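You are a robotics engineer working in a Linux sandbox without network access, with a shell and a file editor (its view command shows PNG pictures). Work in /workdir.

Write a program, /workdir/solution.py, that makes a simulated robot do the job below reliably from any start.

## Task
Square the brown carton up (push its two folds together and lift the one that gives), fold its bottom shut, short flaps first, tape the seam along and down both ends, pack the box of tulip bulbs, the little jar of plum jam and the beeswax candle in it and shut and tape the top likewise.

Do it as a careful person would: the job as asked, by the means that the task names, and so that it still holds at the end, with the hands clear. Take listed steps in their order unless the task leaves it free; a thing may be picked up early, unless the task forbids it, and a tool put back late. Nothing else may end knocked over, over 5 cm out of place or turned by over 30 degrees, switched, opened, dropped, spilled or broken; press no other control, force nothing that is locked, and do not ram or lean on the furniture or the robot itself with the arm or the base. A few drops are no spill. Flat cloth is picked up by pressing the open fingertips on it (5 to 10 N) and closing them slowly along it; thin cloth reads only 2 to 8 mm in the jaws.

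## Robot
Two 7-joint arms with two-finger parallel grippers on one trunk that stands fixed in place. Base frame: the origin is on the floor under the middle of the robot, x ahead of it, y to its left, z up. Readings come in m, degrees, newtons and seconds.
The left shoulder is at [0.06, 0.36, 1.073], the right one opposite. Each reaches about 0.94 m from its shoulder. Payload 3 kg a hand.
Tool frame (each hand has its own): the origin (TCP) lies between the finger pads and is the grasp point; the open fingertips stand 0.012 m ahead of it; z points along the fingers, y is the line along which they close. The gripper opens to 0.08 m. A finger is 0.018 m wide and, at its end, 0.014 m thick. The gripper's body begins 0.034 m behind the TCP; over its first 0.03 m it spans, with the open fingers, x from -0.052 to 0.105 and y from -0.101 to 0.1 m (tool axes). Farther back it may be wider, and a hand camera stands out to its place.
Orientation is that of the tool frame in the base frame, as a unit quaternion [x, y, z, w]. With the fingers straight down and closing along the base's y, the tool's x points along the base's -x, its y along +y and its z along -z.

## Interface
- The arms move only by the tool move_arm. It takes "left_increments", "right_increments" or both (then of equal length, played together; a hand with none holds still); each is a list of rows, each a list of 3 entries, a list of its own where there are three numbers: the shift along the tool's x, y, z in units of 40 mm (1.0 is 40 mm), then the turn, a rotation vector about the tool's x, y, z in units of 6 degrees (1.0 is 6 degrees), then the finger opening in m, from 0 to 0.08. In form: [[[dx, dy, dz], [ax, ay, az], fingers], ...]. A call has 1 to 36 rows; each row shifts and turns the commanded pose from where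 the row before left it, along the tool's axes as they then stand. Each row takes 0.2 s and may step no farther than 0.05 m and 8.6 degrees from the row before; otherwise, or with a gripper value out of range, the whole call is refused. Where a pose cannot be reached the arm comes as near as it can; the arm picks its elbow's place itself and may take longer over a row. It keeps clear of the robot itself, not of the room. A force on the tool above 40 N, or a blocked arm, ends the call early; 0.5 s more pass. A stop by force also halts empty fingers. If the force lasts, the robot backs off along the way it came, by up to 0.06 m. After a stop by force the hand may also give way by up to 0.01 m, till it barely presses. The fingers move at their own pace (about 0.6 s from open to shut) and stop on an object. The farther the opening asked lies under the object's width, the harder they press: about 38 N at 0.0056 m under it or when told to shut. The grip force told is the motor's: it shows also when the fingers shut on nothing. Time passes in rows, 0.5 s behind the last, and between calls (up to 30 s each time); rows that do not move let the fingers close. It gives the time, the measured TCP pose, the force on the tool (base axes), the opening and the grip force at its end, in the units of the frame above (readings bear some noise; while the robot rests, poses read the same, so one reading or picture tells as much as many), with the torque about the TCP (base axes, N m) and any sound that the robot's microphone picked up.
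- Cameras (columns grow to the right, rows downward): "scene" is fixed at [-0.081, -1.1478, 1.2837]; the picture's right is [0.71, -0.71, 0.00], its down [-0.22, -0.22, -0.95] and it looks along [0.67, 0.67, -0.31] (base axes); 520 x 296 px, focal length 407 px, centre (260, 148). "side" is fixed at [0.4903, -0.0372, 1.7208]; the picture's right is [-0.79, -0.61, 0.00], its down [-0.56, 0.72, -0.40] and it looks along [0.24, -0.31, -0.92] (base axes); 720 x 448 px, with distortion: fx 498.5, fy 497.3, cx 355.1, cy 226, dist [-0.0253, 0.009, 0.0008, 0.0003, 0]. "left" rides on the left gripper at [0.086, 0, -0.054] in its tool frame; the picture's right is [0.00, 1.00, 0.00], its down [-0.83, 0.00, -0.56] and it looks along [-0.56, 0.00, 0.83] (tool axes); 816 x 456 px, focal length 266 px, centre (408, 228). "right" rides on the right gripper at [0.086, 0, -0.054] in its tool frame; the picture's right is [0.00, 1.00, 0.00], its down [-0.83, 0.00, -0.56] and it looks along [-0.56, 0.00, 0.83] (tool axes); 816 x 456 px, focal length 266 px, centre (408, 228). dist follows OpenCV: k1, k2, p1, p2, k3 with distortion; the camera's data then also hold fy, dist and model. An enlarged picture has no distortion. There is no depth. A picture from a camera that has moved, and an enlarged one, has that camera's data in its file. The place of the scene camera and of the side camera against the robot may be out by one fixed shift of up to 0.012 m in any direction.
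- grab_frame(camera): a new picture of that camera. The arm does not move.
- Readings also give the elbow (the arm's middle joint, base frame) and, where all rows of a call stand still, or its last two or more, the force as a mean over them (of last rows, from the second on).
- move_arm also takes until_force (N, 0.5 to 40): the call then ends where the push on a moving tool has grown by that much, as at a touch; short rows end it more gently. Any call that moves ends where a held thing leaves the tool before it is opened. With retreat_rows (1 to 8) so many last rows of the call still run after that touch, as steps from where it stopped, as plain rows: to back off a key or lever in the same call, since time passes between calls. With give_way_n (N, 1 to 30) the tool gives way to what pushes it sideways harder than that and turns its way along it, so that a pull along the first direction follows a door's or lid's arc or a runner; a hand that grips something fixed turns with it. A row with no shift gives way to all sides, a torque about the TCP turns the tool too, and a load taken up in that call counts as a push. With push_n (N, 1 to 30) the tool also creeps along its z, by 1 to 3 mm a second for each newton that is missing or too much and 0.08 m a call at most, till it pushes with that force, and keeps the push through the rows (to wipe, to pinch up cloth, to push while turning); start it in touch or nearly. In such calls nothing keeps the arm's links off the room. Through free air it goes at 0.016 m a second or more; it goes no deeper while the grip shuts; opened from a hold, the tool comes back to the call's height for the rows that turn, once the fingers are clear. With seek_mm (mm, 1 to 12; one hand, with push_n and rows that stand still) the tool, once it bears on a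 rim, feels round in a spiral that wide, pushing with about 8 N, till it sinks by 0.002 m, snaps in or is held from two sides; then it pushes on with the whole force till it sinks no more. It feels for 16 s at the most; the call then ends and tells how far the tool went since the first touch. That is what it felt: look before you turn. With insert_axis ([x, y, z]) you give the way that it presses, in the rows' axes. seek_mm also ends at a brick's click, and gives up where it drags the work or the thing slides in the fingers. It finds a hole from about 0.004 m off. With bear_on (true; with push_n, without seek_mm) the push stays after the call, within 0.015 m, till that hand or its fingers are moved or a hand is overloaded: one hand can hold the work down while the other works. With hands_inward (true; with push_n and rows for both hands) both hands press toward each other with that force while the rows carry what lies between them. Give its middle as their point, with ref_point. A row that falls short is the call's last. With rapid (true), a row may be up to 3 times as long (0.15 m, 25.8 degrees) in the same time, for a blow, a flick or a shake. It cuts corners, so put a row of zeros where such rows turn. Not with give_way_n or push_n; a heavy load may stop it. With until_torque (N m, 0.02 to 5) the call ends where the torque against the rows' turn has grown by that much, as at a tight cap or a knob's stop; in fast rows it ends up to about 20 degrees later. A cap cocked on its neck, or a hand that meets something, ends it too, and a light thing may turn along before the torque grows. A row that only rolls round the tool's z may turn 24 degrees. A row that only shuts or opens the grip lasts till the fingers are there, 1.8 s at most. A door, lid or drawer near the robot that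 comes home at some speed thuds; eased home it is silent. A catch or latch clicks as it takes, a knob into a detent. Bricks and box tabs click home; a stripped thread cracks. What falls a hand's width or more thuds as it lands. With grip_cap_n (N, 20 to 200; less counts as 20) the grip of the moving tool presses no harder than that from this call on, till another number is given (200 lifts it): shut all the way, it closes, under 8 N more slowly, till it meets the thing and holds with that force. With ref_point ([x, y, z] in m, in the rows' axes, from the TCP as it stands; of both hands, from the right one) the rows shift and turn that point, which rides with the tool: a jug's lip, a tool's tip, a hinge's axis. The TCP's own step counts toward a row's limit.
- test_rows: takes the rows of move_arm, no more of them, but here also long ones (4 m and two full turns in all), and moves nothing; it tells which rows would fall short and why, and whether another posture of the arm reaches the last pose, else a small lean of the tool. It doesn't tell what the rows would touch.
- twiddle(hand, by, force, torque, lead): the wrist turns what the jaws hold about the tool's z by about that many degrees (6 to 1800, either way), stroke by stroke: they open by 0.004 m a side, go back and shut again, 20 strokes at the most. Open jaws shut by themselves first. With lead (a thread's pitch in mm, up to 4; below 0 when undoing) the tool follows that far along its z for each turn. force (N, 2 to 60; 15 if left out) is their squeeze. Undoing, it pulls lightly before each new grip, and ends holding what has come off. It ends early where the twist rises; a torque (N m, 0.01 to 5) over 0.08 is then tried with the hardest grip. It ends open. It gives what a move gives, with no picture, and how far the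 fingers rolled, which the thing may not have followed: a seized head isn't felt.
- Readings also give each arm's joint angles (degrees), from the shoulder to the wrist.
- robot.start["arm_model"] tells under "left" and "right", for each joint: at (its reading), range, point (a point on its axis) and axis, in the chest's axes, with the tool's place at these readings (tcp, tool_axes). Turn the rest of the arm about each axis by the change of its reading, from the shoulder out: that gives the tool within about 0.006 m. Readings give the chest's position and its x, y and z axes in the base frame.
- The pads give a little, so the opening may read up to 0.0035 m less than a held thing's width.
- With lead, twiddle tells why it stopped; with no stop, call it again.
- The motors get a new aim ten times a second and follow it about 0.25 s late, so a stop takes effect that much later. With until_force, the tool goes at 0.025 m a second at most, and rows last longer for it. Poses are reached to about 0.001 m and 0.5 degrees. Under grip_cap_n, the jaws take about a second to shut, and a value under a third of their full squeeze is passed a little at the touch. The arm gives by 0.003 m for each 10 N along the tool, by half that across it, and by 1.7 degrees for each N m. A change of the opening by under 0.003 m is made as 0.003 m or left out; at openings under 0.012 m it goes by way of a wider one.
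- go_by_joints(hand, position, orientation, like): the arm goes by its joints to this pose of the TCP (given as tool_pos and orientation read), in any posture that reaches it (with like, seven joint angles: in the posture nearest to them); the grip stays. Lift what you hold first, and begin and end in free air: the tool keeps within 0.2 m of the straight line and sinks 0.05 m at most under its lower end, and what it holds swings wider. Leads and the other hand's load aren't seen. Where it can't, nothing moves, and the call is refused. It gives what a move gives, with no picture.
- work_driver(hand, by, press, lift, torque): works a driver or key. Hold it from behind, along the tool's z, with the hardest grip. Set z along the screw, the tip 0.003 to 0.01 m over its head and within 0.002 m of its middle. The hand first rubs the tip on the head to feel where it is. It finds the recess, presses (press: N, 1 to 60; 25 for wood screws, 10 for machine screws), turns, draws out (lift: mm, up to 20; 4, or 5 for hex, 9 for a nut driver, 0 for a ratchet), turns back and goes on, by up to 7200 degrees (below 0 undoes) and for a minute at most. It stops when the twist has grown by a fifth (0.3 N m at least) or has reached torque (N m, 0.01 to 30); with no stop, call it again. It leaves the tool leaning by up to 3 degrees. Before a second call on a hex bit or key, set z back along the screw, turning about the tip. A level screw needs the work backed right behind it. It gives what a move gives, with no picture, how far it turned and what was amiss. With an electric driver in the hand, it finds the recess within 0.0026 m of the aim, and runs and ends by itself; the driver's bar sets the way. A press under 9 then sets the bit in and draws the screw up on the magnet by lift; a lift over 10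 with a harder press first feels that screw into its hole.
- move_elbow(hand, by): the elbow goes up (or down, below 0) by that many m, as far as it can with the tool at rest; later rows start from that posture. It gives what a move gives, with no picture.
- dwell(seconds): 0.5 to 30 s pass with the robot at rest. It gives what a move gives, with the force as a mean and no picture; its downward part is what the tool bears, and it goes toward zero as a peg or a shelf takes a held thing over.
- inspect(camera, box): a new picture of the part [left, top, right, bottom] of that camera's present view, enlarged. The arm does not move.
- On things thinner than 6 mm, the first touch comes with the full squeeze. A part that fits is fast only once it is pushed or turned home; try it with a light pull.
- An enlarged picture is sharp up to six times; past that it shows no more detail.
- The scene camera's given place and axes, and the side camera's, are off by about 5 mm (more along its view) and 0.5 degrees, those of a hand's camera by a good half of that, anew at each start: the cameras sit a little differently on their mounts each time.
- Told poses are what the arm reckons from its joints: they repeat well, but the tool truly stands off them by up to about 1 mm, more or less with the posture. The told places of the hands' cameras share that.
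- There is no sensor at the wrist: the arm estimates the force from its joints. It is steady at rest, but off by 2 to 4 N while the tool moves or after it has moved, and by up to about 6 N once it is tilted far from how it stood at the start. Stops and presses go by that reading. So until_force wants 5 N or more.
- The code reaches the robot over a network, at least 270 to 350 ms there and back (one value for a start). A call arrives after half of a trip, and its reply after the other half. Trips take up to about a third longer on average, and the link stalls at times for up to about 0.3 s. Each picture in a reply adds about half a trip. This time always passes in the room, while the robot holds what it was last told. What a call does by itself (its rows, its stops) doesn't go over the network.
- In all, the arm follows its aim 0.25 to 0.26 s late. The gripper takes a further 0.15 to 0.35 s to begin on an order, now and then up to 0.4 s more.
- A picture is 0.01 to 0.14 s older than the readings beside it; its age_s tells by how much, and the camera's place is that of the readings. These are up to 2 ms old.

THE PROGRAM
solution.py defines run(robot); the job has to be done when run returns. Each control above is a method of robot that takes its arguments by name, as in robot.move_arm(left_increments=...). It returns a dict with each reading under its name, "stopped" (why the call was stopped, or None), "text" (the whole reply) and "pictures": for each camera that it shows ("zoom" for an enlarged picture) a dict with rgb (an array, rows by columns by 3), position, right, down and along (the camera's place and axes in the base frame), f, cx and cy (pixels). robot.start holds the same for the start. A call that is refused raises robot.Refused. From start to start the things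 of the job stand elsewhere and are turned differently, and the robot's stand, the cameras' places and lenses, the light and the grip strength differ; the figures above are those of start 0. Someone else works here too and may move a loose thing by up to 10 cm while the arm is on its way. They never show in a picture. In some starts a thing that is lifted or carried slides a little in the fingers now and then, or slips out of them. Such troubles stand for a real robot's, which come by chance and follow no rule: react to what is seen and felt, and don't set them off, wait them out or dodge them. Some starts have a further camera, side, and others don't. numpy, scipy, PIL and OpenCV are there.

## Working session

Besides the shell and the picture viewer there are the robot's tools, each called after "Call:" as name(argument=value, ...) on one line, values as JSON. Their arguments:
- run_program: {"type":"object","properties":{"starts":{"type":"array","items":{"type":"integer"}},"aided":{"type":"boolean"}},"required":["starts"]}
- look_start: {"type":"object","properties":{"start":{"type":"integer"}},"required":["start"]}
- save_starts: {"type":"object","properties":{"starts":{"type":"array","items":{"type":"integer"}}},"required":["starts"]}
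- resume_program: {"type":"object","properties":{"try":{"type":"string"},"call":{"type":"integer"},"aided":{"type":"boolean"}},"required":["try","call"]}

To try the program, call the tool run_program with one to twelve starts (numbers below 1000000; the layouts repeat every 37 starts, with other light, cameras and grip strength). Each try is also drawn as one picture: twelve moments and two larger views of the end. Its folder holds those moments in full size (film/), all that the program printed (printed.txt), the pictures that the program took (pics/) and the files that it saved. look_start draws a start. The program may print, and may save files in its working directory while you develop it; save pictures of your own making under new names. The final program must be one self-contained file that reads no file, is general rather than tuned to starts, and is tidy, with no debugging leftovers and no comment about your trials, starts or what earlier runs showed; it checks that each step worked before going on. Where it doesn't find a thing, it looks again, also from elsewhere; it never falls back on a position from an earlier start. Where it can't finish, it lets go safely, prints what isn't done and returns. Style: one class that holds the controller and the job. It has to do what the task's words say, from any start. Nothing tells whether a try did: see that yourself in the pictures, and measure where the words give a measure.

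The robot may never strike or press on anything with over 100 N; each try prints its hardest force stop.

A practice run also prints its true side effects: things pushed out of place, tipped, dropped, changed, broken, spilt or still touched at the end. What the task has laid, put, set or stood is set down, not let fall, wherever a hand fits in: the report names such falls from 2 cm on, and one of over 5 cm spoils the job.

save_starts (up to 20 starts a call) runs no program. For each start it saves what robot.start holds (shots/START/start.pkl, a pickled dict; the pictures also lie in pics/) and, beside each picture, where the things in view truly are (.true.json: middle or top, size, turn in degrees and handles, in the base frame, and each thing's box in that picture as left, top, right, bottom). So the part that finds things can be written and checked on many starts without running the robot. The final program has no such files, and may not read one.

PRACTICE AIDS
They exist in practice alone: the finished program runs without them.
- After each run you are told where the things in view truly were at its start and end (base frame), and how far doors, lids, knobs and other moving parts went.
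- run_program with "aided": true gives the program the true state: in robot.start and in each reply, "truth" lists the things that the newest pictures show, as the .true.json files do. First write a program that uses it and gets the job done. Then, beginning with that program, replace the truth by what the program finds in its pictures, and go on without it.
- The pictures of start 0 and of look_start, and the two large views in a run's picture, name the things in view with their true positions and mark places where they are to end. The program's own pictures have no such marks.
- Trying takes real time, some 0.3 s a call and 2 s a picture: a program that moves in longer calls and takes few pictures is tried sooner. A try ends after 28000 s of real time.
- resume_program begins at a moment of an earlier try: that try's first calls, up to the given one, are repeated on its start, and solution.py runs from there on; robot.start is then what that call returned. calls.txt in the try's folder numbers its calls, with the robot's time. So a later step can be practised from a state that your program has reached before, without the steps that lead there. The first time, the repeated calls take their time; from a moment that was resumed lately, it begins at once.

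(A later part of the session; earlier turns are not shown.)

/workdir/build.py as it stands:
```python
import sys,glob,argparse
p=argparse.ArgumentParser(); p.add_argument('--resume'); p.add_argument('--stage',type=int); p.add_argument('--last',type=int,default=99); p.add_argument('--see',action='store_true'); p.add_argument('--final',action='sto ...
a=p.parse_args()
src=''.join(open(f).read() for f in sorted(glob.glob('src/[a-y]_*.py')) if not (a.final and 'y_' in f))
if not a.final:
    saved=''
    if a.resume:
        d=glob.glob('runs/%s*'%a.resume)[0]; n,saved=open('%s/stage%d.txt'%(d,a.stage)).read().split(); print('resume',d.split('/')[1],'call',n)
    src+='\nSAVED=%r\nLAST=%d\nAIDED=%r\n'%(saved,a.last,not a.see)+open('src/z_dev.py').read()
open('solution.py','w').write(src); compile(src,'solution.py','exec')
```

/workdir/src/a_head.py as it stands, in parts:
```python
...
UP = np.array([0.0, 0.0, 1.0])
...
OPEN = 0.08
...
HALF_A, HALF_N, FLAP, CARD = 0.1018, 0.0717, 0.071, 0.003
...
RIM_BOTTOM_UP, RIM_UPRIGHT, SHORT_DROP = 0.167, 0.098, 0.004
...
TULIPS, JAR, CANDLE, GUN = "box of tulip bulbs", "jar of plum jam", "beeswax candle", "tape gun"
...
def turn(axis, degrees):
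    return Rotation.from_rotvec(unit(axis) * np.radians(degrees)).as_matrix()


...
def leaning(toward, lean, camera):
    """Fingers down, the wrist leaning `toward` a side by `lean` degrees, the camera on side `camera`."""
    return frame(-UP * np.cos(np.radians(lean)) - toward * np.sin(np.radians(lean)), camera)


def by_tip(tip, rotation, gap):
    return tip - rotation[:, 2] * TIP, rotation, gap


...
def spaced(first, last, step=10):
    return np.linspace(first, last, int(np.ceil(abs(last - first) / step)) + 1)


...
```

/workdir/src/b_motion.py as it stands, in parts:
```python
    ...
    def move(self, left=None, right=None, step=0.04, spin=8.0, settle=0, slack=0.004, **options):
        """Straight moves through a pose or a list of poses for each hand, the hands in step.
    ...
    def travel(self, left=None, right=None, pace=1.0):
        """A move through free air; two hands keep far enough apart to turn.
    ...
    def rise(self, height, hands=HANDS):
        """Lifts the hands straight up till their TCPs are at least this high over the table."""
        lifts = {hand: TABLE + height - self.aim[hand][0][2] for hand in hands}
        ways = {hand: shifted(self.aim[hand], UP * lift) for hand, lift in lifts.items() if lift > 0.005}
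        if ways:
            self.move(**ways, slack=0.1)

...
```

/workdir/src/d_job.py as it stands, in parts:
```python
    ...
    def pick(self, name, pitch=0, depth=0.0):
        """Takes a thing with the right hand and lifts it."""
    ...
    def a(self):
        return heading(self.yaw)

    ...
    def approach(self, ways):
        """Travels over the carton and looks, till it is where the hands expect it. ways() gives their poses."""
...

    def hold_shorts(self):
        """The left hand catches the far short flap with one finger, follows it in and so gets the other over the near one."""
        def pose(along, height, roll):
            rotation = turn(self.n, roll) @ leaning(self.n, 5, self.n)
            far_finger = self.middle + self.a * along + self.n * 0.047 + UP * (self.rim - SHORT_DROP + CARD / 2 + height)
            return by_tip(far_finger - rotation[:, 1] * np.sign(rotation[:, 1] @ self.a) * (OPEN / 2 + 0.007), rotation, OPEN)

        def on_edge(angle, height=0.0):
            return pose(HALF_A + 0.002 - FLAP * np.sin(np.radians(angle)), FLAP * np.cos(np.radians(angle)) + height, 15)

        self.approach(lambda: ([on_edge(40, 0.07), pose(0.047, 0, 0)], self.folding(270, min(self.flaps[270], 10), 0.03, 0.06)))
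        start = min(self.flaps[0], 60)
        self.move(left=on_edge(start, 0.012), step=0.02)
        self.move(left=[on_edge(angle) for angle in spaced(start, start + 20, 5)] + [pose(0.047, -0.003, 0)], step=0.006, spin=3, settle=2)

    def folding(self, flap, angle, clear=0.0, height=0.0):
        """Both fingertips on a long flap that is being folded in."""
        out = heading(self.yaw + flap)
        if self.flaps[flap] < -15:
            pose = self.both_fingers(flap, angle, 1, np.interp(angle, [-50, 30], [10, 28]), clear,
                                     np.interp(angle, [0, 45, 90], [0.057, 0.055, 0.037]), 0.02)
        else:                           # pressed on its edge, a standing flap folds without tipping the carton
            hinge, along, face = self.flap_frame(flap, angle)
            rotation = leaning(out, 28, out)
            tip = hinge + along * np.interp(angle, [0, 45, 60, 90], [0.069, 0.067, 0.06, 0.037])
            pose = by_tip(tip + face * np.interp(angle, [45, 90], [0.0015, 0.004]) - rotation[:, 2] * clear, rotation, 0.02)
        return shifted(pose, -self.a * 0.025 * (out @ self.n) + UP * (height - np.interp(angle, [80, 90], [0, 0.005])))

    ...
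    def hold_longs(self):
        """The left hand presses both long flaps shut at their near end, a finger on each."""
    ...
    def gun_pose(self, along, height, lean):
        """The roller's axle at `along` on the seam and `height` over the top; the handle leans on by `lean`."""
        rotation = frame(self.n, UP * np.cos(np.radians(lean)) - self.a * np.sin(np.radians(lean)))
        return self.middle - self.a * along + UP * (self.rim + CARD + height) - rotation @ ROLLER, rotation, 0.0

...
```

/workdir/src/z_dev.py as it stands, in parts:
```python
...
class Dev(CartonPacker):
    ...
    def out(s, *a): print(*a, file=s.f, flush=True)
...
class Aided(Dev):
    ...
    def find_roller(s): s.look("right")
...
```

```bash
cd /workdir && python3 - <<'E'
p='src/d_job.py'; s=open(p).read()
i=s.index('    def hold_shorts(self):'); j=s.index('    def folding(self')
s=s[:i]+'''    def hold_shorts(self):
        """The left hand catches the near short flap with one finger, follows it in and so gets the other over the far one."""
        def pose(along, height, roll):
            rotation = turn(self.n, -roll) @ leaning(self.n, 5, self.n)
            near_finger = self.middle - self.a * along + self.n * 0.047 + UP * (self.rim - SHORT_DROP + CARD / 2 + height)
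            return by_tip(near_finger + rotation[:, 1] * np.sign(rotation[:, 1] @ self.a) * (OPEN / 2 + 0.007), rotation, OPEN)

        def on_edge(angle, height=0.0):
            return pose(HALF_A + 0.002 - FLAP * np.sin(np.radians(angle)), FLAP * np.cos(np.radians(angle)) + height, 15)

        self.approach(lambda: ([on_edge(40, 0.07), pose(0.047, 0, 0)], self.folding(270, min(self.flaps[270], 10), 0.03, 0.06)))
        start = min(self.flaps[180], 60)
        self.move(left=on_edge(start, 0.012), step=0.02)
        self.move(left=[on_edge(angle) for angle in spaced(start, start + 20, 5)] + [pose(0.047, -0.003, 0)], step=0.006, spin=3, settle=2)

'''+s[j:]
open(p,'w').write(s)
E
python3 build.py --resume 059_start1 --stage 6
```

```text
resume 059_start1 call 113
```

Call:
resume_program(try="059_start1", call=113, aided=true)

```text
start 1: the program ran to its end; ended at 315 s after 37 calls; force stops 0; side effects: pc carton back bottom is still touched; pc carton front bottom is still touched; pc gun is still touched; picture: runs/060_start1/film.png
truly, at the start (base frame, m): brown carton middle [0.708, -0.217, 0.772], turned -102.0 degrees; box of tulip bulbs middle [0.594, -0.022, 0.791], turned 125.0 degrees; brown carton inside top [0.667, -0.208, 0.843], turned -102.0 degrees; little jar of plum jam middle [0.716, -0.522, 0.804], turned -94.0 degrees; beeswax candle middle [0.737, -0.052, 0.797], turned -83.0 degrees; brown carton back bottom flap middle [0.597, -0.336, 0.781], turned to 0.0 degrees (shut 90.0, open 0.0); brown carton right bottom flap middle [0.595, -0.367, 0.774], turned to -0.0 degrees (shut 90.0, open 0.0); brown carton left bottom flap middle [0.636, -0.171, 0.778], turned to 0.0 degrees (shut 90.0, open 0.0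); brown carton back wall middle [0.679, -0.353, 0.781], turned to 178.0 degrees (shut 90.0, open 0.0); brown carton front bottom flap middle [0.626, -0.199, 0.772], turned to 0.0 degrees (shut 90.0, open 0.0); brown carton left wall middle [0.714, -0.187, 0.778], turned to 2.0 degrees (shut 90.0, open 0.0); brown carton back top flap middle [0.761, -0.371, 0.781], turned to 0.0 degrees (shut 90.0, open 0.0)
truly, at the end (base frame, m): brown carton middle [0.616, -0.206, 0.889], turned -18.0 degrees; box of tulip bulbs middle [0.58, -0.53, 0.791], turned 90.0 degrees; brown carton inside top [0.638, -0.138, 0.931], turned -18.0 degrees; little jar of plum jam middle [0.716, -0.522, 0.804], turned -94.0 degrees; beeswax candle middle [0.81, -0.54, 0.797], turned -140.0 degrees; brown carton left bottom flap middle [0.578, -0.119, 0.933], turned to 89.7 degrees (shut 90.0, open 0.0); teal tape gun middle [0.763, -0.163, 1.077], turned 98.0 degrees; brown carton left wall middle [0.545, -0.106, 0.889], turned to 87.2 degrees (shut 90.0, open 0.0); brown carton front bottom flap middle [0.627, -0.172, 0.937], turned to 90.1 degrees (shut 90.0, open 0.0); brown carton back bottom flap middle [0.656, -0.106, 0.937], turned to 90.1 degrees (shut 90.0, open 0.0); brown carton back wall middle [0.667, -0.072, 0.889], turned to 92.8 degrees (shut 90.0, open 0.0); brown carton right bottom flap middle [0.705, -0.158, 0.933], turned to 89.7 degrees (shut 90.0, open 0.0); brown carton left top flap middle [0.545, -0.106, 0.809], turned to 0.0 degrees (shut 90.0, open 0.0); brown carton front top flap middle [0.616, -0.205, 0.805], turned to 2.0 degrees (shut 90.0, open 0.0); brown carton back top flap middle [0.667, -0.072, 0.805], turned to 0.7 degrees (shut 90.0, open 0.0);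 brown carton right wall middle [0.738, -0.171, 0.889], turned to 87.2 degrees (shut 90.0, open 0.0)
truly, parts that move: brown carton back bottom flap turns from 90 (shut) to 0 (open) degrees: 0 at the start, -3.4 to 90.3 on the way, 90.1 at the end; brown carton right bottom flap turns from 90 (shut) to 0 (open) degrees: -0 at the start, -0 to 130.7 on the way, 89.7 at the end; brown carton left bottom flap turns from 90 (shut) to 0 (open) degrees: 0 at the start, 0 to 133.5 on the way, 89.7 at the end; brown carton back wall turns from 90 (shut) to 0 (open) degrees: 178 at the start, 45 to 178 on the way, 92.8 at the end; brown carton front bottom flap turns from 90 (shut) to 0 (open) degrees: 0 at the start, -0.1 to 90.5 on the way, 90.1 at the end; brown carton left wall turns from 90 (shut) to 0 (open) degrees: 2 at the start, 2 to 135 on the way, 87.2 at the end; brown carton back top flap turns from 90 (shut) to 0 (open) degrees: 0 at the start, -1.9 to 1 on the way, 0.7 at the end; brown carton left top flap turns from 90 (shut) to 0 (open) degrees: 0 at the start, 0 to 0 on the way, 0 at the end
```

```bash
cd /workdir && ./lg - '' 230 | tail -40
```

```text
=== stage 6 fold_longs call 113 real 0
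#114 t231 travel>swing |L p(653 -33 1083) F(-2 -2 1) g80.0 |R p(643 -283 1103) F(-0 1 1) g19.5 >> (623 -202 889) y-20.0 t90 w87 b[71 70 -0 0]
#115 t233 approach>travel |L p(653 -85 1083) F(-2 -2 2) g80.0 |R p(643 -232 1103) F(0 0 1) g19.5 >> (623 -202 889) y-20.0 t90 w87 b[71 70 -0 0]
#116 t-1 true_carton>look
#117 t-1 true_carton>look
#118 t235 fold_longs>hold_shorts |L p(667 -90 1006) F(-2 -2 3) g80.0 >> (623 -202 889) y-20.0 t90 w87 b[71 70 -0 0]
#119 t239 fold_longs>hold_shorts |L p(668 -91 945) F(-1 -1 6) g80.0 >> (616 -198 889) y-20.0 t90 w87 b[94 94 -0 -2]
#120 t241 travel>swing |R p(643 -231 1103) F(1 0 2) g19.5 >> (616 -198 889) y-20.0 t90 w87 b[94 94 -0 -2]
#121 t242 fold_longs>fold |R p(646 -225 1031) F(0 -0 1) g19.5 >> (616 -198 889) y-20.0 t90 w87 b[94 94 -0 -2]
#122 t248 fold_longs>fold |R p(662 -180 954) F(1 4 14) g19.4 >> (616 -201 889) y-20.0 t90 w88 b[94 95 90 -3]
#123 t251 fold_longs |L p(687 -34 1073) F(-0 -1 0) g80.0 >> (615 -203 889) y-20.0 t90 w88 b[90 90 90 -2]
#124 t253 travel>swing |L p(660 -39 1103) F(-2 -1 1) g20.4 >> (615 -203 889) y-20.0 t90 w88 b[90 90 90 -2]
#125 t255 fold_longs>fold |L p(656 -46 1030) F(-3 -1 2) g20.4 >> (615 -203 889) y-20.0 t90 w88 b[90 90 90 -2]
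#126 t260 fold_longs>fold |L p(639 -93 954) F(-7 -4 14) g20.4 >> (616 -201 889) y-20.0 t90 w88 b[90 90 90 90]
#127 t263 fold_longs |L p(658 -42 1056) F(-3 -2 -0) g20.4 |R p(644 -229 1057) F(-0 -0 0) g19.5 >> (615 -202 889) y-20.0 t90 w87 b[89 88 53 46]
#128 t264 view_carton>travel |L p(658 -11 1056) F(-2 -0 -0) g20.4 |R p(644 -261 1056) F(1 0 1) g19.5 >> (615 -202 889) y-20.0 t90 w87 b[89 88 53 46]
#129 t267 travel>swing |L p(695 -13 1107) F(-1 -1 0) g80.0 |R p(607 -259 1108) F(1 -0 1) g80.0 >> (615 -202 889) y-20.0 t90 w87 b[89 88 53 46]
#130 t-1 true_carton>look
#131 t-1 true_carton>look
=== stage 7 tape call 131 real 46
#132 t271 travel>swing |R p(734 -690 961) F(0 1 1) g60.0 >> (615 -202 889) y-20.0 t90 w87 b[89 88 53 46]
#133 t-1 find_thing>look
#134 t274 tape>pick |R p(736 -688 850) F(1 1 -0) g60.0 >> (615 -202 889) y-20.0 t90 w87 b[89 88 53 46]
#135 t275 tape>pick |R p(735 -689 801) F(-0 0 2) g60.0 >> (615 -202 889) y-20.0 t90 w87 b[89 88 53 46]
#136 t277 pick>grip |R p(735 -689 801) F(-1 0 1) g22.0 >> (615 -202 889) y-20.0 t90 w87 b[89 88 53 46]
#137 t278 tape>pick |R p(735 -690 885) F(1 1 -4) g22.0 >> (615 -202 889) y-20.0 t90 w87 b[89 88 53 46]
#138 t281 tape>rise |R p(736 -690 1071) F(-0 -1 -3) g22.0 >> (615 -202 889) y-20.0 t90 w87 b[89 88 53 46]
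#139 t285 travel>swing |L p(578 -112 1087) F(-1 -3 1) g80.0 >> (615 -202 889) y-20.0 t90 w87 b[89 88 53 46]
#140 t-1 true_carton>look
#141 t287 tape>hold_longs |L p(578 -112 1021) F(-1 -3 1) g80.0 >> (615 -202 889) y-20.0 t90 w87 b[89 88 53 46]
#142 t292 tape>hold_longs |L p(579 -114 953) F(-1 0 12) g40.0 >> (616 -206 889) y-19.0 t90 w87 b[90 90 90 90]
#143 t299 travel>swing |R p(894 -227 1136) F(1 0 -4) g22.0 >> (615 -206 889) y-19.0 t90 w87 b[90 90 90 90]
#144 t-1 find_roller>look
#145 t301 tape>roll |R p(867 -216 1030) F(2 -1 -4) g22.0 >> (615 -206 889) y-19.0 t90 w87 b[90 90 90 90]
#146 t304 tape>roll |R p(845 -209 1031) F(6 -3 -4) g22.2 >> (616 -206 889) y-18.0 t90 w87 b[90 90 90 90]
#147 t307 tape>roll |R p(844 -209 1085) F(4 -1 -2) g22.3 >> (616 -206 889) y-18.0 t90 w87 b[90 90 90 90]
#148 t310 tape>roll |R p(822 -200 1102) F(2 -0 -4) g22.0 >> (616 -206 889) y-18.0 t90 w87 b[90 90 90 90]
#149 t314 tape>roll |R p(748 -174 1115) F(3 -1 -0) g22.0 >> (616 -206 889) y-18.0 t90 w87 b[90 90 90 90]
FAILED the tape did not stick [27.4, 29.9, 17.9, 99.1, -20.1, 42.4, 36.0] [-20.6, 24.6, 26.0, 104.1, 96.7, 65.6, 60.4]
#150 t-1 
```

View /workdir/runs/060_start1/film.png

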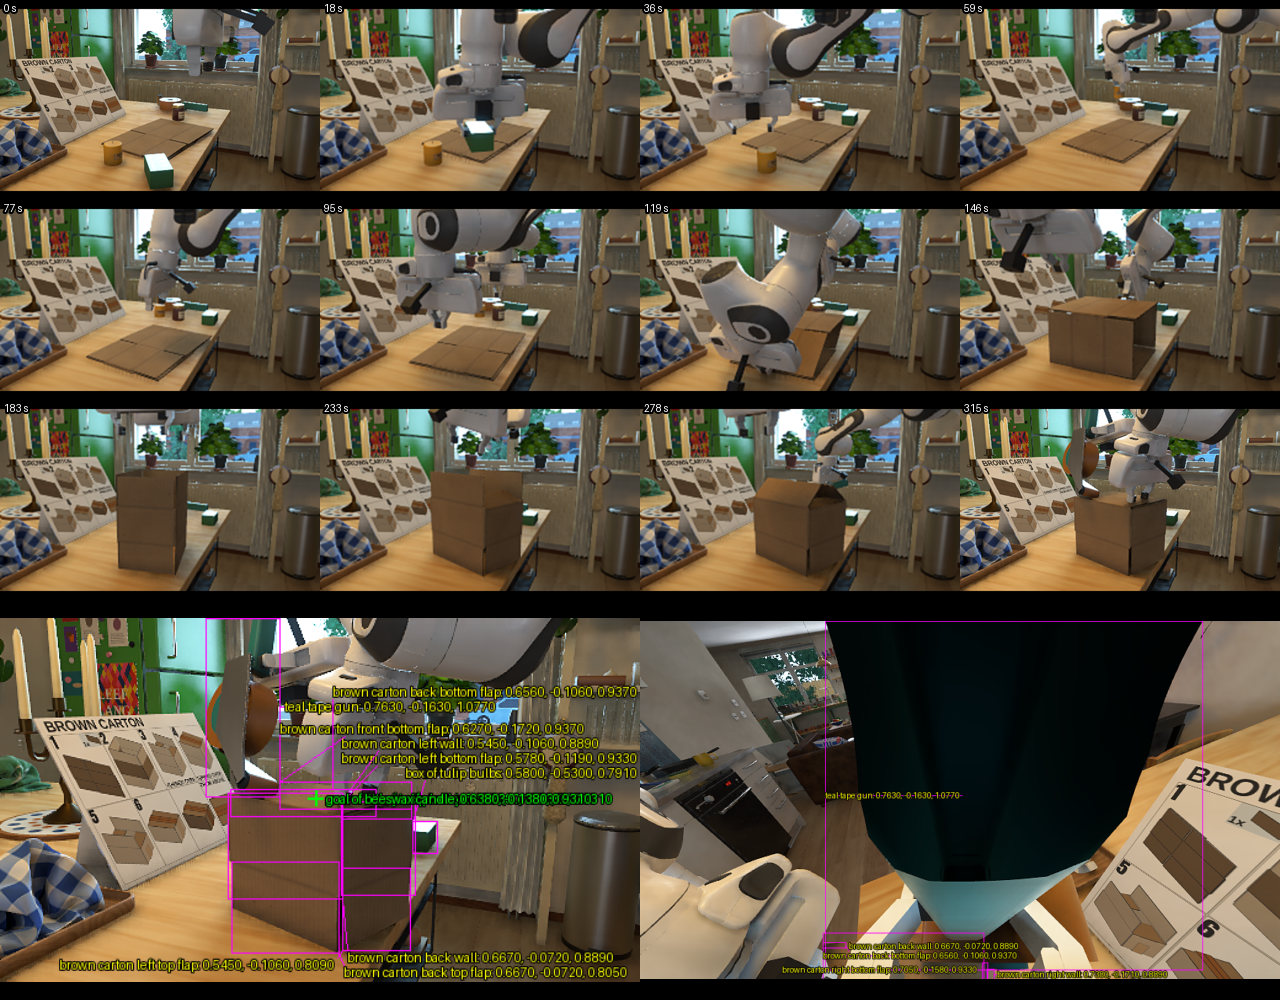

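```bash
cd /workdir && grep -h -B6 -A6 'rip\b' runs/05[4-7]*/log.txt runs/04[0-7]*/log.txt | grep -v '>grip' | cut -c1-200 | head -50; ls runs/060_start1 runs/060_start1/film
```

```text
#79 t-1 find_carton>look
#80 t-1 find_carton>look
carton [ 0.6505 -0.1355  0.77  ] -80.3 {0: 69.2, 90: 0.5, 180: 70.1, 270: 0.0} [0.163 0.163 0.167 0.167]
=== stage 7 swing_round call 80 real 93
#81 t201 travel>hover |L p(448 299 1100) F(-0 0 1) g80.0 |R p(580 -147 1058) F(1 -1 1) g39.7 >> (580 -147 889) y-80.0 t90 w90 b[70 69 0 0]
#82 t202 _run_code>swing_round |R p(580 -148 988) F(0 0 1) g39.7 >> (580 -147 889) y-80.0 t90 w90 b[70 69 0 0]
#84 t210 _run_code>swing_round |R p(624 -203 989) F(-0 -1 0) g3.5 >> (624 -202 890) y-20.0 t90 w87 b[70 69 -0 0]
#86 t213 view_carton>rise |R p(623 -202 1047) F(1 -1 0) g40.3 >> (625 -202 889) y-20.0 t90 w87 b[70 69 -0 0]
#87 t218 travel>hover |L p(694 -13 1108) F(3 0 -0) g80.0 |R p(603 -257 1107) F(-0 -0 -0) g80.0 >> (625 -202 889) y-20.0 t90 w87 b[70 69 -0 0]
#88 t-1 find_carton>look
#89 t-1 find_carton>look
carton [ 0.6522 -0.1355  0.77  ] -19.9 {0: 69.1, 90: 0.5, 180: 70.0, 270: -0.5} [0.163 0.163 0.167 0.167]
=== stage 8 fold_longs call 89 real 113
--
#100 t-1 find_carton>look
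#101 t-1 find_carton>look
carton [ 0.659 -0.143  0.77 ] -16.8 {0: 89.8, 90: 90.0, 180: 89.8, 270: 90.1} [0.163 0.163 0.167 0.167]
#102 t253 travel>hover |R p(698 -686 960) F(-0 -2 1) g60.2 >> (640 -212 889) y-17.0 t90 w91 b[90 90 90 90]
#103 t-1 find_thing>look
#104 t255 tape>take_gun |R p(698 -687 800) F(1 -1 1) g60.2 >> (640 -212 889) y-17.0 t90 w91 b[90 ? 90 90]
#106 t259 take_gun>rise |R p(697 -686 1070) F(2 -0 -4) g22.1 >> (640 -212 889) y-17.0 t90 w91 b[90 ? 90 90]
#107 t267 travel>hover |R p(911 -220 1133) F(-1 -5 -5) g22.1 >> (640 -212 889) y-17.0 t90 w91 b[90 ? 90 90]
#108 t-1 find_roller>look
#109 t269 tape>roll |R p(888 -212 1030) F(-0 -5 -3) g22.1 >> (640 -212 889) y-17.0 t90 w91 b[90 90 90 90]
#110 t272 tape>roll |R p(866 -206 1031) F(4 -6 -3) g22.1 >> (639 -212 889) y-17.0 t90 w91 b[90 90 90 90]
#111 t275 tape>roll |R p(866 -206 1086) F(3 -5 -3) g22.1 TXT heard: rip, rip >> (639 -212 889) y-17.0 t90 w91 b[90 90 90 90]
#112 t278 tape>roll |R p(843 -198 1102) F(-1 -4 -4) g22.1 >> (639 -212 889) y-17.0 t90 w91 b[90 90 90 90]
#113 t282 tape>roll |R p(768 -175 1117) F(0 -4 6) g22.1 TXT heard: rip, rip >> (639 -212 889) y-17.0 t90 w91 b[90 90 90 90]
#114 t284 _run_code>tape |L p(570 -105 1016) F(1 1 0) g40.0 >> (639 -212 889) y-17.0 t90 w91 b[90 90 90 90]
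#115 t286 _run_code>tape |L p(622 36 1017) F(3 0 -1) g40.0 >> (639 -212 889) y-17.0 t90 w91 b[90 90 90 90]
#116 t290 travel>hover |L p(705 -17 1014) F(2 1 -0) g80.0 >> (639 -212 889) y-17.0 t90 w91 b[90 90 90 90]
#117 t292 _run_code>tape |L p(681 -82 965) F(2 1 1) g80.0 >> (639 -212 889) y-17.0 t90 w91 b[90 90 90 90]
#118 t294 _run_code>tape |L p(681 -82 954) F(1 1 10) g80.0 >> (639 -212 889) y-17.0 t90 w91 b[90 90 90 90]
#119 t302 tape>roll |R p(507 -96 1110) F(3 -4 5) g21.8 TXT heard: rip, rip, rip, rip, rip >> (639 -213 889) y-17.0 t90 w91 b[90 90 90 90]
#120 t303 tape>roll |R p(486 -89 1105) F(1 -4 3) g21.8 TXT heard: rip >> (639 -213 889) y-17.0 t90 w91 b[90 90 90 90]
#121 t311 tape>roll |R p(422 -70 1045) F(-4 -4 -3) g22.1 TXT heard: rip >> (640 -213 889) y-17.0 t90 w91 b[90 90 90 90]
#122 t314 tape>roll |R p(423 -70 1001) F(-3 -3 -4) g22.1 TXT heard: rip >> (640 -213 889) y-17.0 t90 w91 b[90 90 90 90]
#123 t317 tape>roll |R p(470 -84 1041) F(-5 -3 -4) g22.1 TXT heard: snap >> (641 -213 889) y-17.0 t90 w91 b[90 90 90 90]
#124 t320 tape>roll |R p(423 -71 1041) F(0 -4 -4) g22.1 >> (641 -213 889) y-17.0 t90 w91 b[90 90 90 90]
#125 t322 _run_code>tape |L p(708 -8 1050) F(1 -1 1) g80.0 |R p(414 -68 1176) F(0 -4 -4) g22.1 >> (641 -212 889) y-17.0 t90 w91 b[90 90 90 90]
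#126 t324 tape>roll |R p(614 -128 1269) F(-1 -4 -3) g22.1 >> (641 -212 889) y-17.0 t90 w91 b[90 90 90 90]
#127 t331 travel>hover |R p(698 -686 1021) F(1 -1 -3) g22.1 >> (641 -212 889) y-17.0 t90 w91 b[90 90 90 90]
#128 t334 set_down>hover |R p(699 -685 819) F(1 -1 -3) g22.1 >> (641 -212 889) y-17.0 t90 w91 b[90 90 90 90]
#129 t336 put_gun_back>set_down |R p(698 -687 800) F(0 -1 0) g22.1 >> (641 -212 889) y-17.0 t90 w91 b[90 90 90 90]
#132 t341 put_gun_back>rise |R p(698 -686 991) F(1 -1 0) g60.2 >> (641 -212 889) y-17.0 t90 w91 b[90 90 90 90]
#133 t342 view_carton>rise |R p(698 -686 1049) F(1 -0 -1) g60.2 >> (641 -212 889) y-17.0 t90 w91 b[90 90 90 90]
#134 t345 travel>hover |L p(696 -19 1108) F(3 0 1) g80.0 |R p(619 -267 1107) F(-0 -0 0) g80.0 >> (641 -212 889) y-17.0 t90 w91 b[90 90 90 90]
#135 t-1 find_carton>look
#136 t-1 find_carton>look
carton [ 0.66  -0.143  0.77 ] -16.8 {0: 90.0, 90: 90.3, 180: 90.0, 270: 90.3} [0.163 0.163 0.167 0.167]
runs/060_start1:
calls.txt
film
film.png
log.txt
looks.jsonl
pics
printed.txt
solution.py
stage6.txt
stage7.txt

runs/060_start1/film:
00_0s.png
01_18s.png
02_36s.png
03_59s.png
04_77s.png
05_95s.png
06_119s.png
07_146s.png
08_183s.png
09_233s.png
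10_278s.png
11_315s.png
```

```bash
cd /workdir && ls runs/060_start1/pics | tail -8; python3 - <<'E'
from PIL import Image
im=Image.open('runs/060_start1/film/11_315s.png'); print(im.size)
w,h=im.size
im.crop((int(w*.25),0,int(w*.75),int(h*.9))).resize((1040,1064),Image.LANCZOS).save('tmp/a.png')
E
```

```text
165_right.json
165_right.png
173_left.json
173_left.png
178_right.json
178_right.png
184_scene.json
184_scene.png
(640, 400)
```

View /workdir/tmp/a.png

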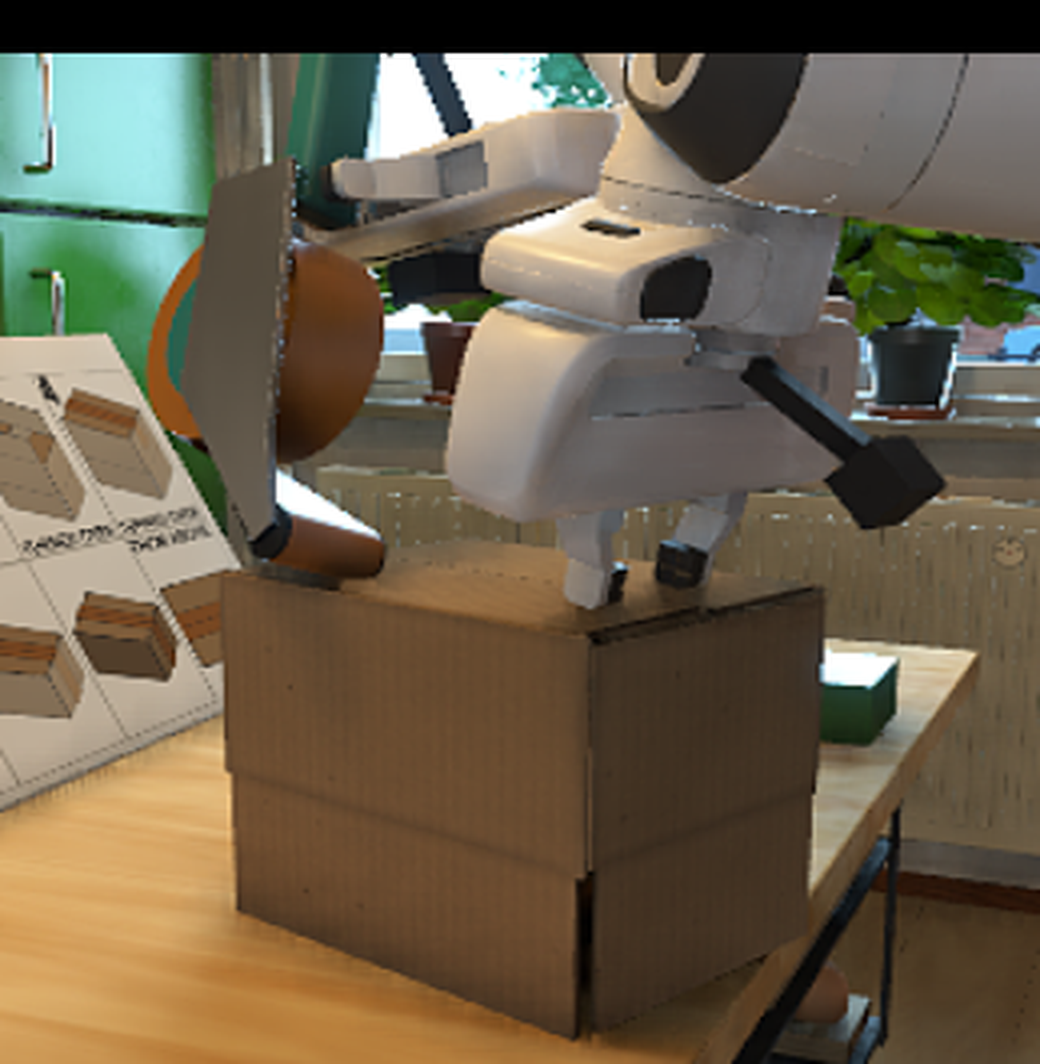

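```bash
cd /workdir && cat > src/y_exp.py <<'E'

    def tape(self):
        tail = -0.055
        def roll(*points, **options):
            self.move(right=[self.gun_pose(*point) for point in points], **options)
        self.pick(GUN)
        self.rise(0.3, ["right"])
        self.hold_longs()
        self.travel(right=[self.gun_pose(-0.16, 0.05, -25), self.gun_pose(0, 0, 10), self.gun_pose(0.11, tail, 60)], pace=0.75)
        self.find_roller()
        self.heard = ""
        for d in (0.115, 0.113, 0.111, 0.109, 0.107, 0.105, 0.103):
            roll((-0.125, tail, -25), step=0.02, settle=3)
            roll((-d, tail, -25), step=0.004, settle=3)
            self.robot.grab_frame(camera="scene")
            roll((-d, -0.015, -25), step=0.005, settle=3)
            self.out("depth", d, self.heard)
            if self.heard: break
            roll((-0.125, -0.015, -25), step=0.02)
        raise SystemExit
E
python3 build.py --resume 060_start1 --stage 7
```

```text
resume 060_start1 call 131
```

Call:
resume_program(try="060_start1", call=131, aided=true)

```text
start 1: the program ran to its end; ended at 361 s after 48 calls; force stops 0; side effects: pc carton back bottom is still touched; pc carton front bottom is still touched; pc gun is still touched; picture: runs/061_start1/film.png
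truly, at the start (base frame, m): brown carton middle [0.708, -0.217, 0.772], turned -102.0 degrees; box of tulip bulbs middle [0.594, -0.022, 0.791], turned 125.0 degrees; brown carton inside top [0.667, -0.208, 0.843], turned -102.0 degrees; little jar of plum jam middle [0.716, -0.522, 0.804], turned -94.0 degrees; beeswax candle middle [0.737, -0.052, 0.797], turned -83.0 degrees; brown carton back bottom flap middle [0.597, -0.336, 0.781], turned to 0.0 degrees (shut 90.0, open 0.0); brown carton right bottom flap middle [0.595, -0.367, 0.774], turned to -0.0 degrees (shut 90.0, open 0.0); brown carton left bottom flap middle [0.636, -0.171, 0.778], turned to 0.0 degrees (shut 90.0, open 0.0); brown carton back wall middle [0.679, -0.353, 0.781], turned to 178.0 degrees (shut 90.0, open 0.0); brown carton front bottom flap middle [0.626, -0.199, 0.772], turned to 0.0 degrees (shut 90.0, open 0.0); brown carton left wall middle [0.714, -0.187, 0.778], turned to 2.0 degrees (shut 90.0, open 0.0); brown carton back top flap middle [0.761, -0.371, 0.781], turned to 0.0 degrees (shut 90.0, open 0.0)
truly, at the end (base frame, m): brown carton middle [0.616, -0.206, 0.889], turned -18.0 degrees; box of tulip bulbs middle [0.58, -0.53, 0.791], turned 90.0 degrees; brown carton inside top [0.639, -0.137, 0.931], turned -18.0 degrees; little jar of plum jam middle [0.716, -0.522, 0.804], turned -94.0 degrees; beeswax candle middle [0.81, -0.54, 0.797], turned -140.0 degrees; brown carton left bottom flap middle [0.578, -0.119, 0.933], turned to 89.9 degrees (shut 90.0, open 0.0); teal tape gun middle [0.859, -0.201, 1.024], turned 126.0 degrees; brown carton left wall middle [0.545, -0.106, 0.889], turned to 87.2 degrees (shut 90.0, open 0.0); brown carton front bottom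 flap middle [0.627, -0.172, 0.937], turned to 90.2 degrees (shut 90.0, open 0.0); brown carton back bottom flap middle [0.656, -0.105, 0.937], turned to 90.2 degrees (shut 90.0, open 0.0); brown carton back wall middle [0.668, -0.071, 0.889], turned to 92.8 degrees (shut 90.0, open 0.0); brown carton right bottom flap middle [0.705, -0.158, 0.933], turned to 89.9 degrees (shut 90.0, open 0.0); brown carton left top flap middle [0.545, -0.106, 0.809], turned to 0.0 degrees (shut 90.0, open 0.0); brown carton front top flap middle [0.616, -0.205, 0.805], turned to 1.6 degrees (shut 90.0, open 0.0); brown carton back top flap middle [0.667, -0.072, 0.805], turned to 0.9 degrees (shut 90.0, open 0.0); brown carton right wall middle [0.738, -0.171, 0.889], turned to 87.2 degrees (shut 90.0, open 0.0)
truly, parts that move: brown carton back bottom flap turns from 90 (shut) to 0 (open) degrees: 0 at the start, -3.4 to 90.3 on the way, 90.2 at the end; brown carton right bottom flap turns from 90 (shut) to 0 (open) degrees: -0 at the start, -0 to 95 on the way, 89.9 at the end; brown carton left bottom flap turns from 90 (shut) to 0 (open) degrees: 0 at the start, 0 to 94.5 on the way, 89.9 at the end; brown carton back wall turns from 90 (shut) to 0 (open) degrees: 178 at the start, 92.5 to 178 on the way, 92.8 at the end; brown carton front bottom flap turns from 90 (shut) to 0 (open) degrees: 0 at the start, -0.1 to 90.5 on the way, 90.2 at the end; brown carton left wall turns from 90 (shut) to 0 (open) degrees: 2 at the start, 2 to 87.5 on the way, 87.2 at the end; brown carton back top flap turns from 90 (shut) to 0 (open) degrees: 0 at the start, -1.9 to 1 on the way, 0.9 at the end; brown carton right wall turns from 90 (shut) to 0 (open) degrees: 87.1 at the start, 87.1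 to 87.5 on the way, 87.2 at the end
```

```bash
cd /workdir && ./lg - 's/ b\[.*//' 230 | tail -32
```

```text
depth 0.113 
#154 t318 tape>roll |R p(856 -213 1070) F(2 -1 -3) g22.0 >> (616 -206 889) y-19.0 t90 w87
#155 t320 tape>roll |R p(857 -214 1031) F(3 0 -3) g22.0 >> (616 -206 889) y-19.0 t90 w87
#156 t322 tape>roll |R p(844 -210 1031) F(7 -2 -4) g22.4 >> (616 -206 889) y-19.0 t90 w87
#157 t-1 tape
#158 t325 tape>roll |R p(844 -210 1070) F(6 -1 -4) g22.4 >> (616 -206 889) y-19.0 t90 w87
depth 0.111 
#159 t326 tape>roll |R p(856 -212 1070) F(3 -1 -3) g22.0 >> (616 -206 889) y-19.0 t90 w87
#160 t328 tape>roll |R p(856 -213 1030) F(2 -0 -4) g22.0 >> (616 -206 889) y-19.0 t90 w87
#161 t330 tape>roll |R p(842 -210 1031) F(5 -2 -3) g22.6 >> (616 -206 889) y-19.0 t90 w87
#162 t-1 tape
#163 t334 tape>roll |R p(843 -210 1070) F(5 -1 -4) g22.6 >> (616 -205 889) y-18.0 t90 w87
depth 0.109 
#164 t335 tape>roll |R p(856 -214 1070) F(2 -0 -4) g22.0 >> (616 -206 889) y-18.0 t90 w87
#165 t337 tape>roll |R p(856 -214 1030) F(2 0 -4) g22.0 >> (616 -206 889) y-18.0 t90 w87
#166 t339 tape>roll |R p(840 -208 1030) F(6 -2 -4) g22.9 >> (616 -206 889) y-18.0 t90 w87
#167 t-1 tape
#168 t342 tape>roll |R p(840 -208 1070) F(6 -2 -4) g23.0 >> (616 -206 889) y-18.0 t90 w87
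depth 0.107 
#169 t344 tape>roll |R p(856 -214 1070) F(1 -1 -4) g22.0 >> (616 -206 889) y-18.0 t90 w87
#170 t345 tape>roll |R p(856 -214 1030) F(2 0 -4) g22.0 >> (616 -206 889) y-18.0 t90 w87
#171 t348 tape>roll |R p(839 -207 1030) F(7 -2 -3) g23.1 >> (616 -206 889) y-18.0 t90 w87
#172 t-1 tape
#173 t351 tape>roll |R p(839 -208 1070) F(6 -1 -4) g23.3 >> (616 -206 889) y-18.0 t90 w87
depth 0.105 
#174 t352 tape>roll |R p(856 -213 1070) F(2 -0 -2) g22.0 >> (616 -206 889) y-18.0 t90 w87
#175 t354 tape>roll |R p(857 -213 1030) F(2 -0 -4) g22.0 >> (616 -206 889) y-18.0 t90 w87
#176 t357 tape>roll |R p(838 -208 1030) F(7 -3 -4) g23.5 >> (616 -206 889) y-18.0 t90 w87
#177 t-1 tape
#178 t360 tape>roll |R p(838 -207 1069) F(6 -2 -4) g23.5 >> (616 -206 889) y-18.0 t90 w87
depth 0.103 
#179 t361 tape>roll |R p(857 -213 1069) F(2 -0 -3) g22.0 >> (616 -206 889) y-18.0 t90 w87
```

```bash
cd /workdir && ls runs/061_start1/pics | tail -16 | tr '\n' ' '; grep -l 'rip' runs/*/log.txt | tr '\n' ' '; python3 - <<'E'
from PIL import Image
import glob
f=sorted(glob.glob('runs/061_start1/pics/*scene.png'))[-1]
im=Image.open(f); print(im.size)
im.crop((130,20,360,270)).resize((920,1000),Image.LANCZOS).save('tmp/a.png')
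E
```

```text
179_right.json 179_right.png 183_scene.json 183_scene.png 188_scene.json 188_scene.png 193_scene.json 193_scene.png 198_scene.json 198_scene.png 203_scene.json 203_scene.png 208_scene.json 208_scene.png 213_scene.json 213_scene.png runs/007_start0/log.txt runs/022_start0/log.txt runs/035_start0/log.txt runs/038_start0/log.txt runs/039_start0/log.txt runs/040_start0/log.txt runs/041_start0/log.txt runs/046_start0/log.txt runs/048_start26/log.txt runs/048_start3/log.txt runs/049_start26/log.txt runs/049_start3/log.txt runs/054_start3/log.txt runs/056_start3/log.txt runs/057_start3/log.txt runs/059_start1/log.txt runs/060_start1/log.txt runs/061_start1/log.txt (520, 296)
```

View /workdir/tmp/a.png

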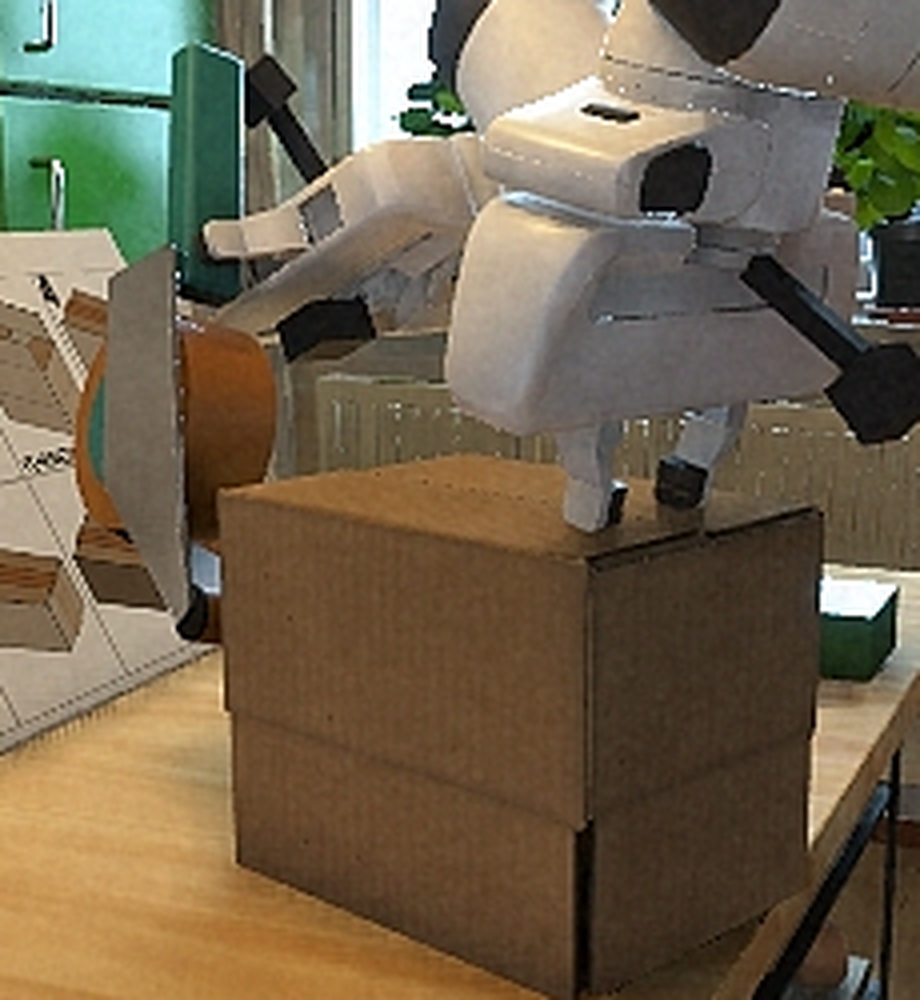

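```bash
cd /workdir && for d in 007 022 035 038 039 040 041 046 048 049 054 056 057; do for r in runs/${d}_*; do echo "== $r $(grep -c 'heard' $r/log.txt)"; grep -m1 -B2 'heard.*rip' $r/log.txt | cut -c1-170; done; done
```

```text
== runs/007_start0 0
== runs/022_start0 0
== runs/035_start0 0
== runs/038_start0 0
== runs/039_start0 4
#2 t272 in |L p(579 -98 952) e(-0 0 0) F(-1.3 -0.3 12.7) T(0.2 0.2 -0.1) g44.6 |R p(843 -195 1030) e(1 -2 0)/1.3 F(9.2 -1.6 -6.3) T(-0.2 -0.2 0.6) g22.1 >> ton(613 -186 8
#3 t274 in |L p(579 -98 952) e(-0 0 0) F(-2.1 0.3 12.9) T(0.2 0.2 0.0) g44.6 |R p(839 -194 1030) e(2 -3 1)/1.8 F(11.2 -3.7 -5.6) T(-0.2 -0.5 0.5) g22.2 >> ton(613 -186 88
#4 t276 up |L p(579 -98 952) e(-0 0 0) F(-2.6 0.3 12.7) T(0.2 0.2 0.0) g44.6 |R p(838 -193 1054) e(1 -2 -0)/1.7 F(8.3 -3.7 -7.1) T(-0.3 -0.5 0.3) g22.2 TXT heard: rip >> 
== runs/040_start0 10
#1 t270 in |L p(580 -98 952) e(0 0 0) F(-0.8 -0.3 12.7) T(0.2 0.1 -0.1) g44.6 |R p(848 -196 1030) e(0 -1 0) F(4.2 -1.4 -5.5) T(0.0 0.4 0.7) g22.1 >> ton(613 -186 889) y-2
#2 t272 in |L p(579 -98 952) e(-0 0 0) F(-1.6 -0.2 12.9) T(0.2 0.2 -0.0) g44.6 |R p(842 -194 1030) e(3 -2 1)/1.5 F(8.9 -2.5 -5.1) T(-0.4 -0.3 0.3) g22.1 >> ton(613 -186 8
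#3 t276 up |L p(579 -98 952) e(-0 0 0) F(-2.3 0.6 12.8) T(0.2 0.2 -0.1) g44.6 |R p(841 -195 1084) e(1 -2 -1)/1.3 F(8.2 -2.7 -6.6) T(-0.1 -0.2 0.5) g22.2 TXT heard: rip, r
== runs/041_start0 0
== runs/046_start0 0
== runs/048_start26 0
== runs/048_start3 0
== runs/049_start26 0
== runs/049_start3 0
== runs/054_start3 7
#109 t269 tape>roll |R p(888 -212 1030) F(-0 -5 -3) g22.1 >> (640 -212 889) y-17.0 t90 w91 b[90 90 90 90]
#110 t272 tape>roll |R p(866 -206 1031) F(4 -6 -3) g22.1 >> (639 -212 889) y-17.0 t90 w91 b[90 90 90 90]
#111 t275 tape>roll |R p(866 -206 1086) F(3 -5 -3) g22.1 TXT heard: rip, rip >> (639 -212 889) y-17.0 t90 w91 b[90 90 90 90]
== runs/056_start3 0
== runs/057_start3 0
```

```bash
cd /workdir && python3 - <<'E'
import json,numpy as np,glob
from scipy.spatial.transform import Rotation as R
for d in ('054_start3','060_start1','061_start1'):
    for l in open('runs/%s/looks.jsonl'%d):
        j=json.loads(l)
        if 'find_roller' in j['who'] or ('find_thing' in j['who'] and 'teal tape gun' in j['truth'] and j['rim']):
            print(d,j['n'],j['who'],j['truth'].get('teal tape gun'),j['position'])
E
grep -n 'gripper_force' runs/061_start1/calls.txt | head -3; head -5 runs/061_start1/calls.txt | cut -c1-200; ls runs/054_start3/pics | grep -E '1[0-9][0-9]_right.png' | tr '\n' ' '
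```

```text
054_start3 103 ['find_thing', 'look'] {'name': 'teal tape gun', 'centre': [0.731, -0.666, 0.799], 'size': [0.307, 0.125, 0.058], 'yaw': 6.0, 'tilt': 0, 'foot_top_z': [0.77, 0.828], 'handles': [[0.639, -0.692, 0.799]]} [0.6128, -0.6944, 1.0141]
054_start3 108 ['find_roller', 'look'] {'name': 'teal tape gun', 'centre': [0.912, -0.218, 1.095], 'size': [0.307, 0.125, 0.058], 'yaw': 163.0, 'tilt': 90, 'foot_top_z': [0.929, 1.26], 'handles': [[0.934, -0.225, 1.187]]} [0.9302, -0.2808, 1.2118]
060_start1 133 ['find_thing', 'look'] {'name': 'teal tape gun', 'centre': [0.773, -0.679, 0.799], 'size': [0.307, 0.125, 0.058], 'yaw': -11.0, 'tilt': 0, 'foot_top_z': [0.77, 0.828], 'handles': [[0.678, -0.678, 0.799]]} [0.6488, -0.6729, 1.0156]
060_start1 144 ['find_roller', 'look'] {'name': 'teal tape gun', 'centre': [0.9, -0.214, 1.097], 'size': [0.307, 0.125, 0.058], 'yaw': 120.0, 'tilt': 108, 'foot_top_z': [0.931, 1.264], 'handles': [[0.91, -0.251, 1.184]]} [0.9091, -0.2908, 1.2139]
061_start1 133 ['find_thing', 'look'] {'name': 'teal tape gun', 'centre': [0.773, -0.679, 0.799], 'size': [0.307, 0.125, 0.058], 'yaw': -11.0, 'tilt': 0, 'foot_top_z': [0.77, 0.828], 'handles': [[0.678, -0.678, 0.799]]} [0.6486, -0.6735, 1.0167]
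061_start1 144 ['find_roller', 'look'] {'name': 'teal tape gun', 'centre': [0.896, -0.214, 1.095], 'size': [0.307, 0.125, 0.058], 'yaw': 122.0, 'tilt': 107, 'foot_top_z': [0.928, 1.261], 'handles': [[0.907, -0.249, 1.182]]} [0.9069, -0.2888, 1.2118]
1 0.9 s move_arm
2 2.9 s move_arm
3 3.2 s grab_frame
4 3.7 s grab_frame
5 6.7 s move_arm
106_right.png 117_right.png 131_right.png 134_right.png 140_right.png 172_right.png 186_right.png 
```

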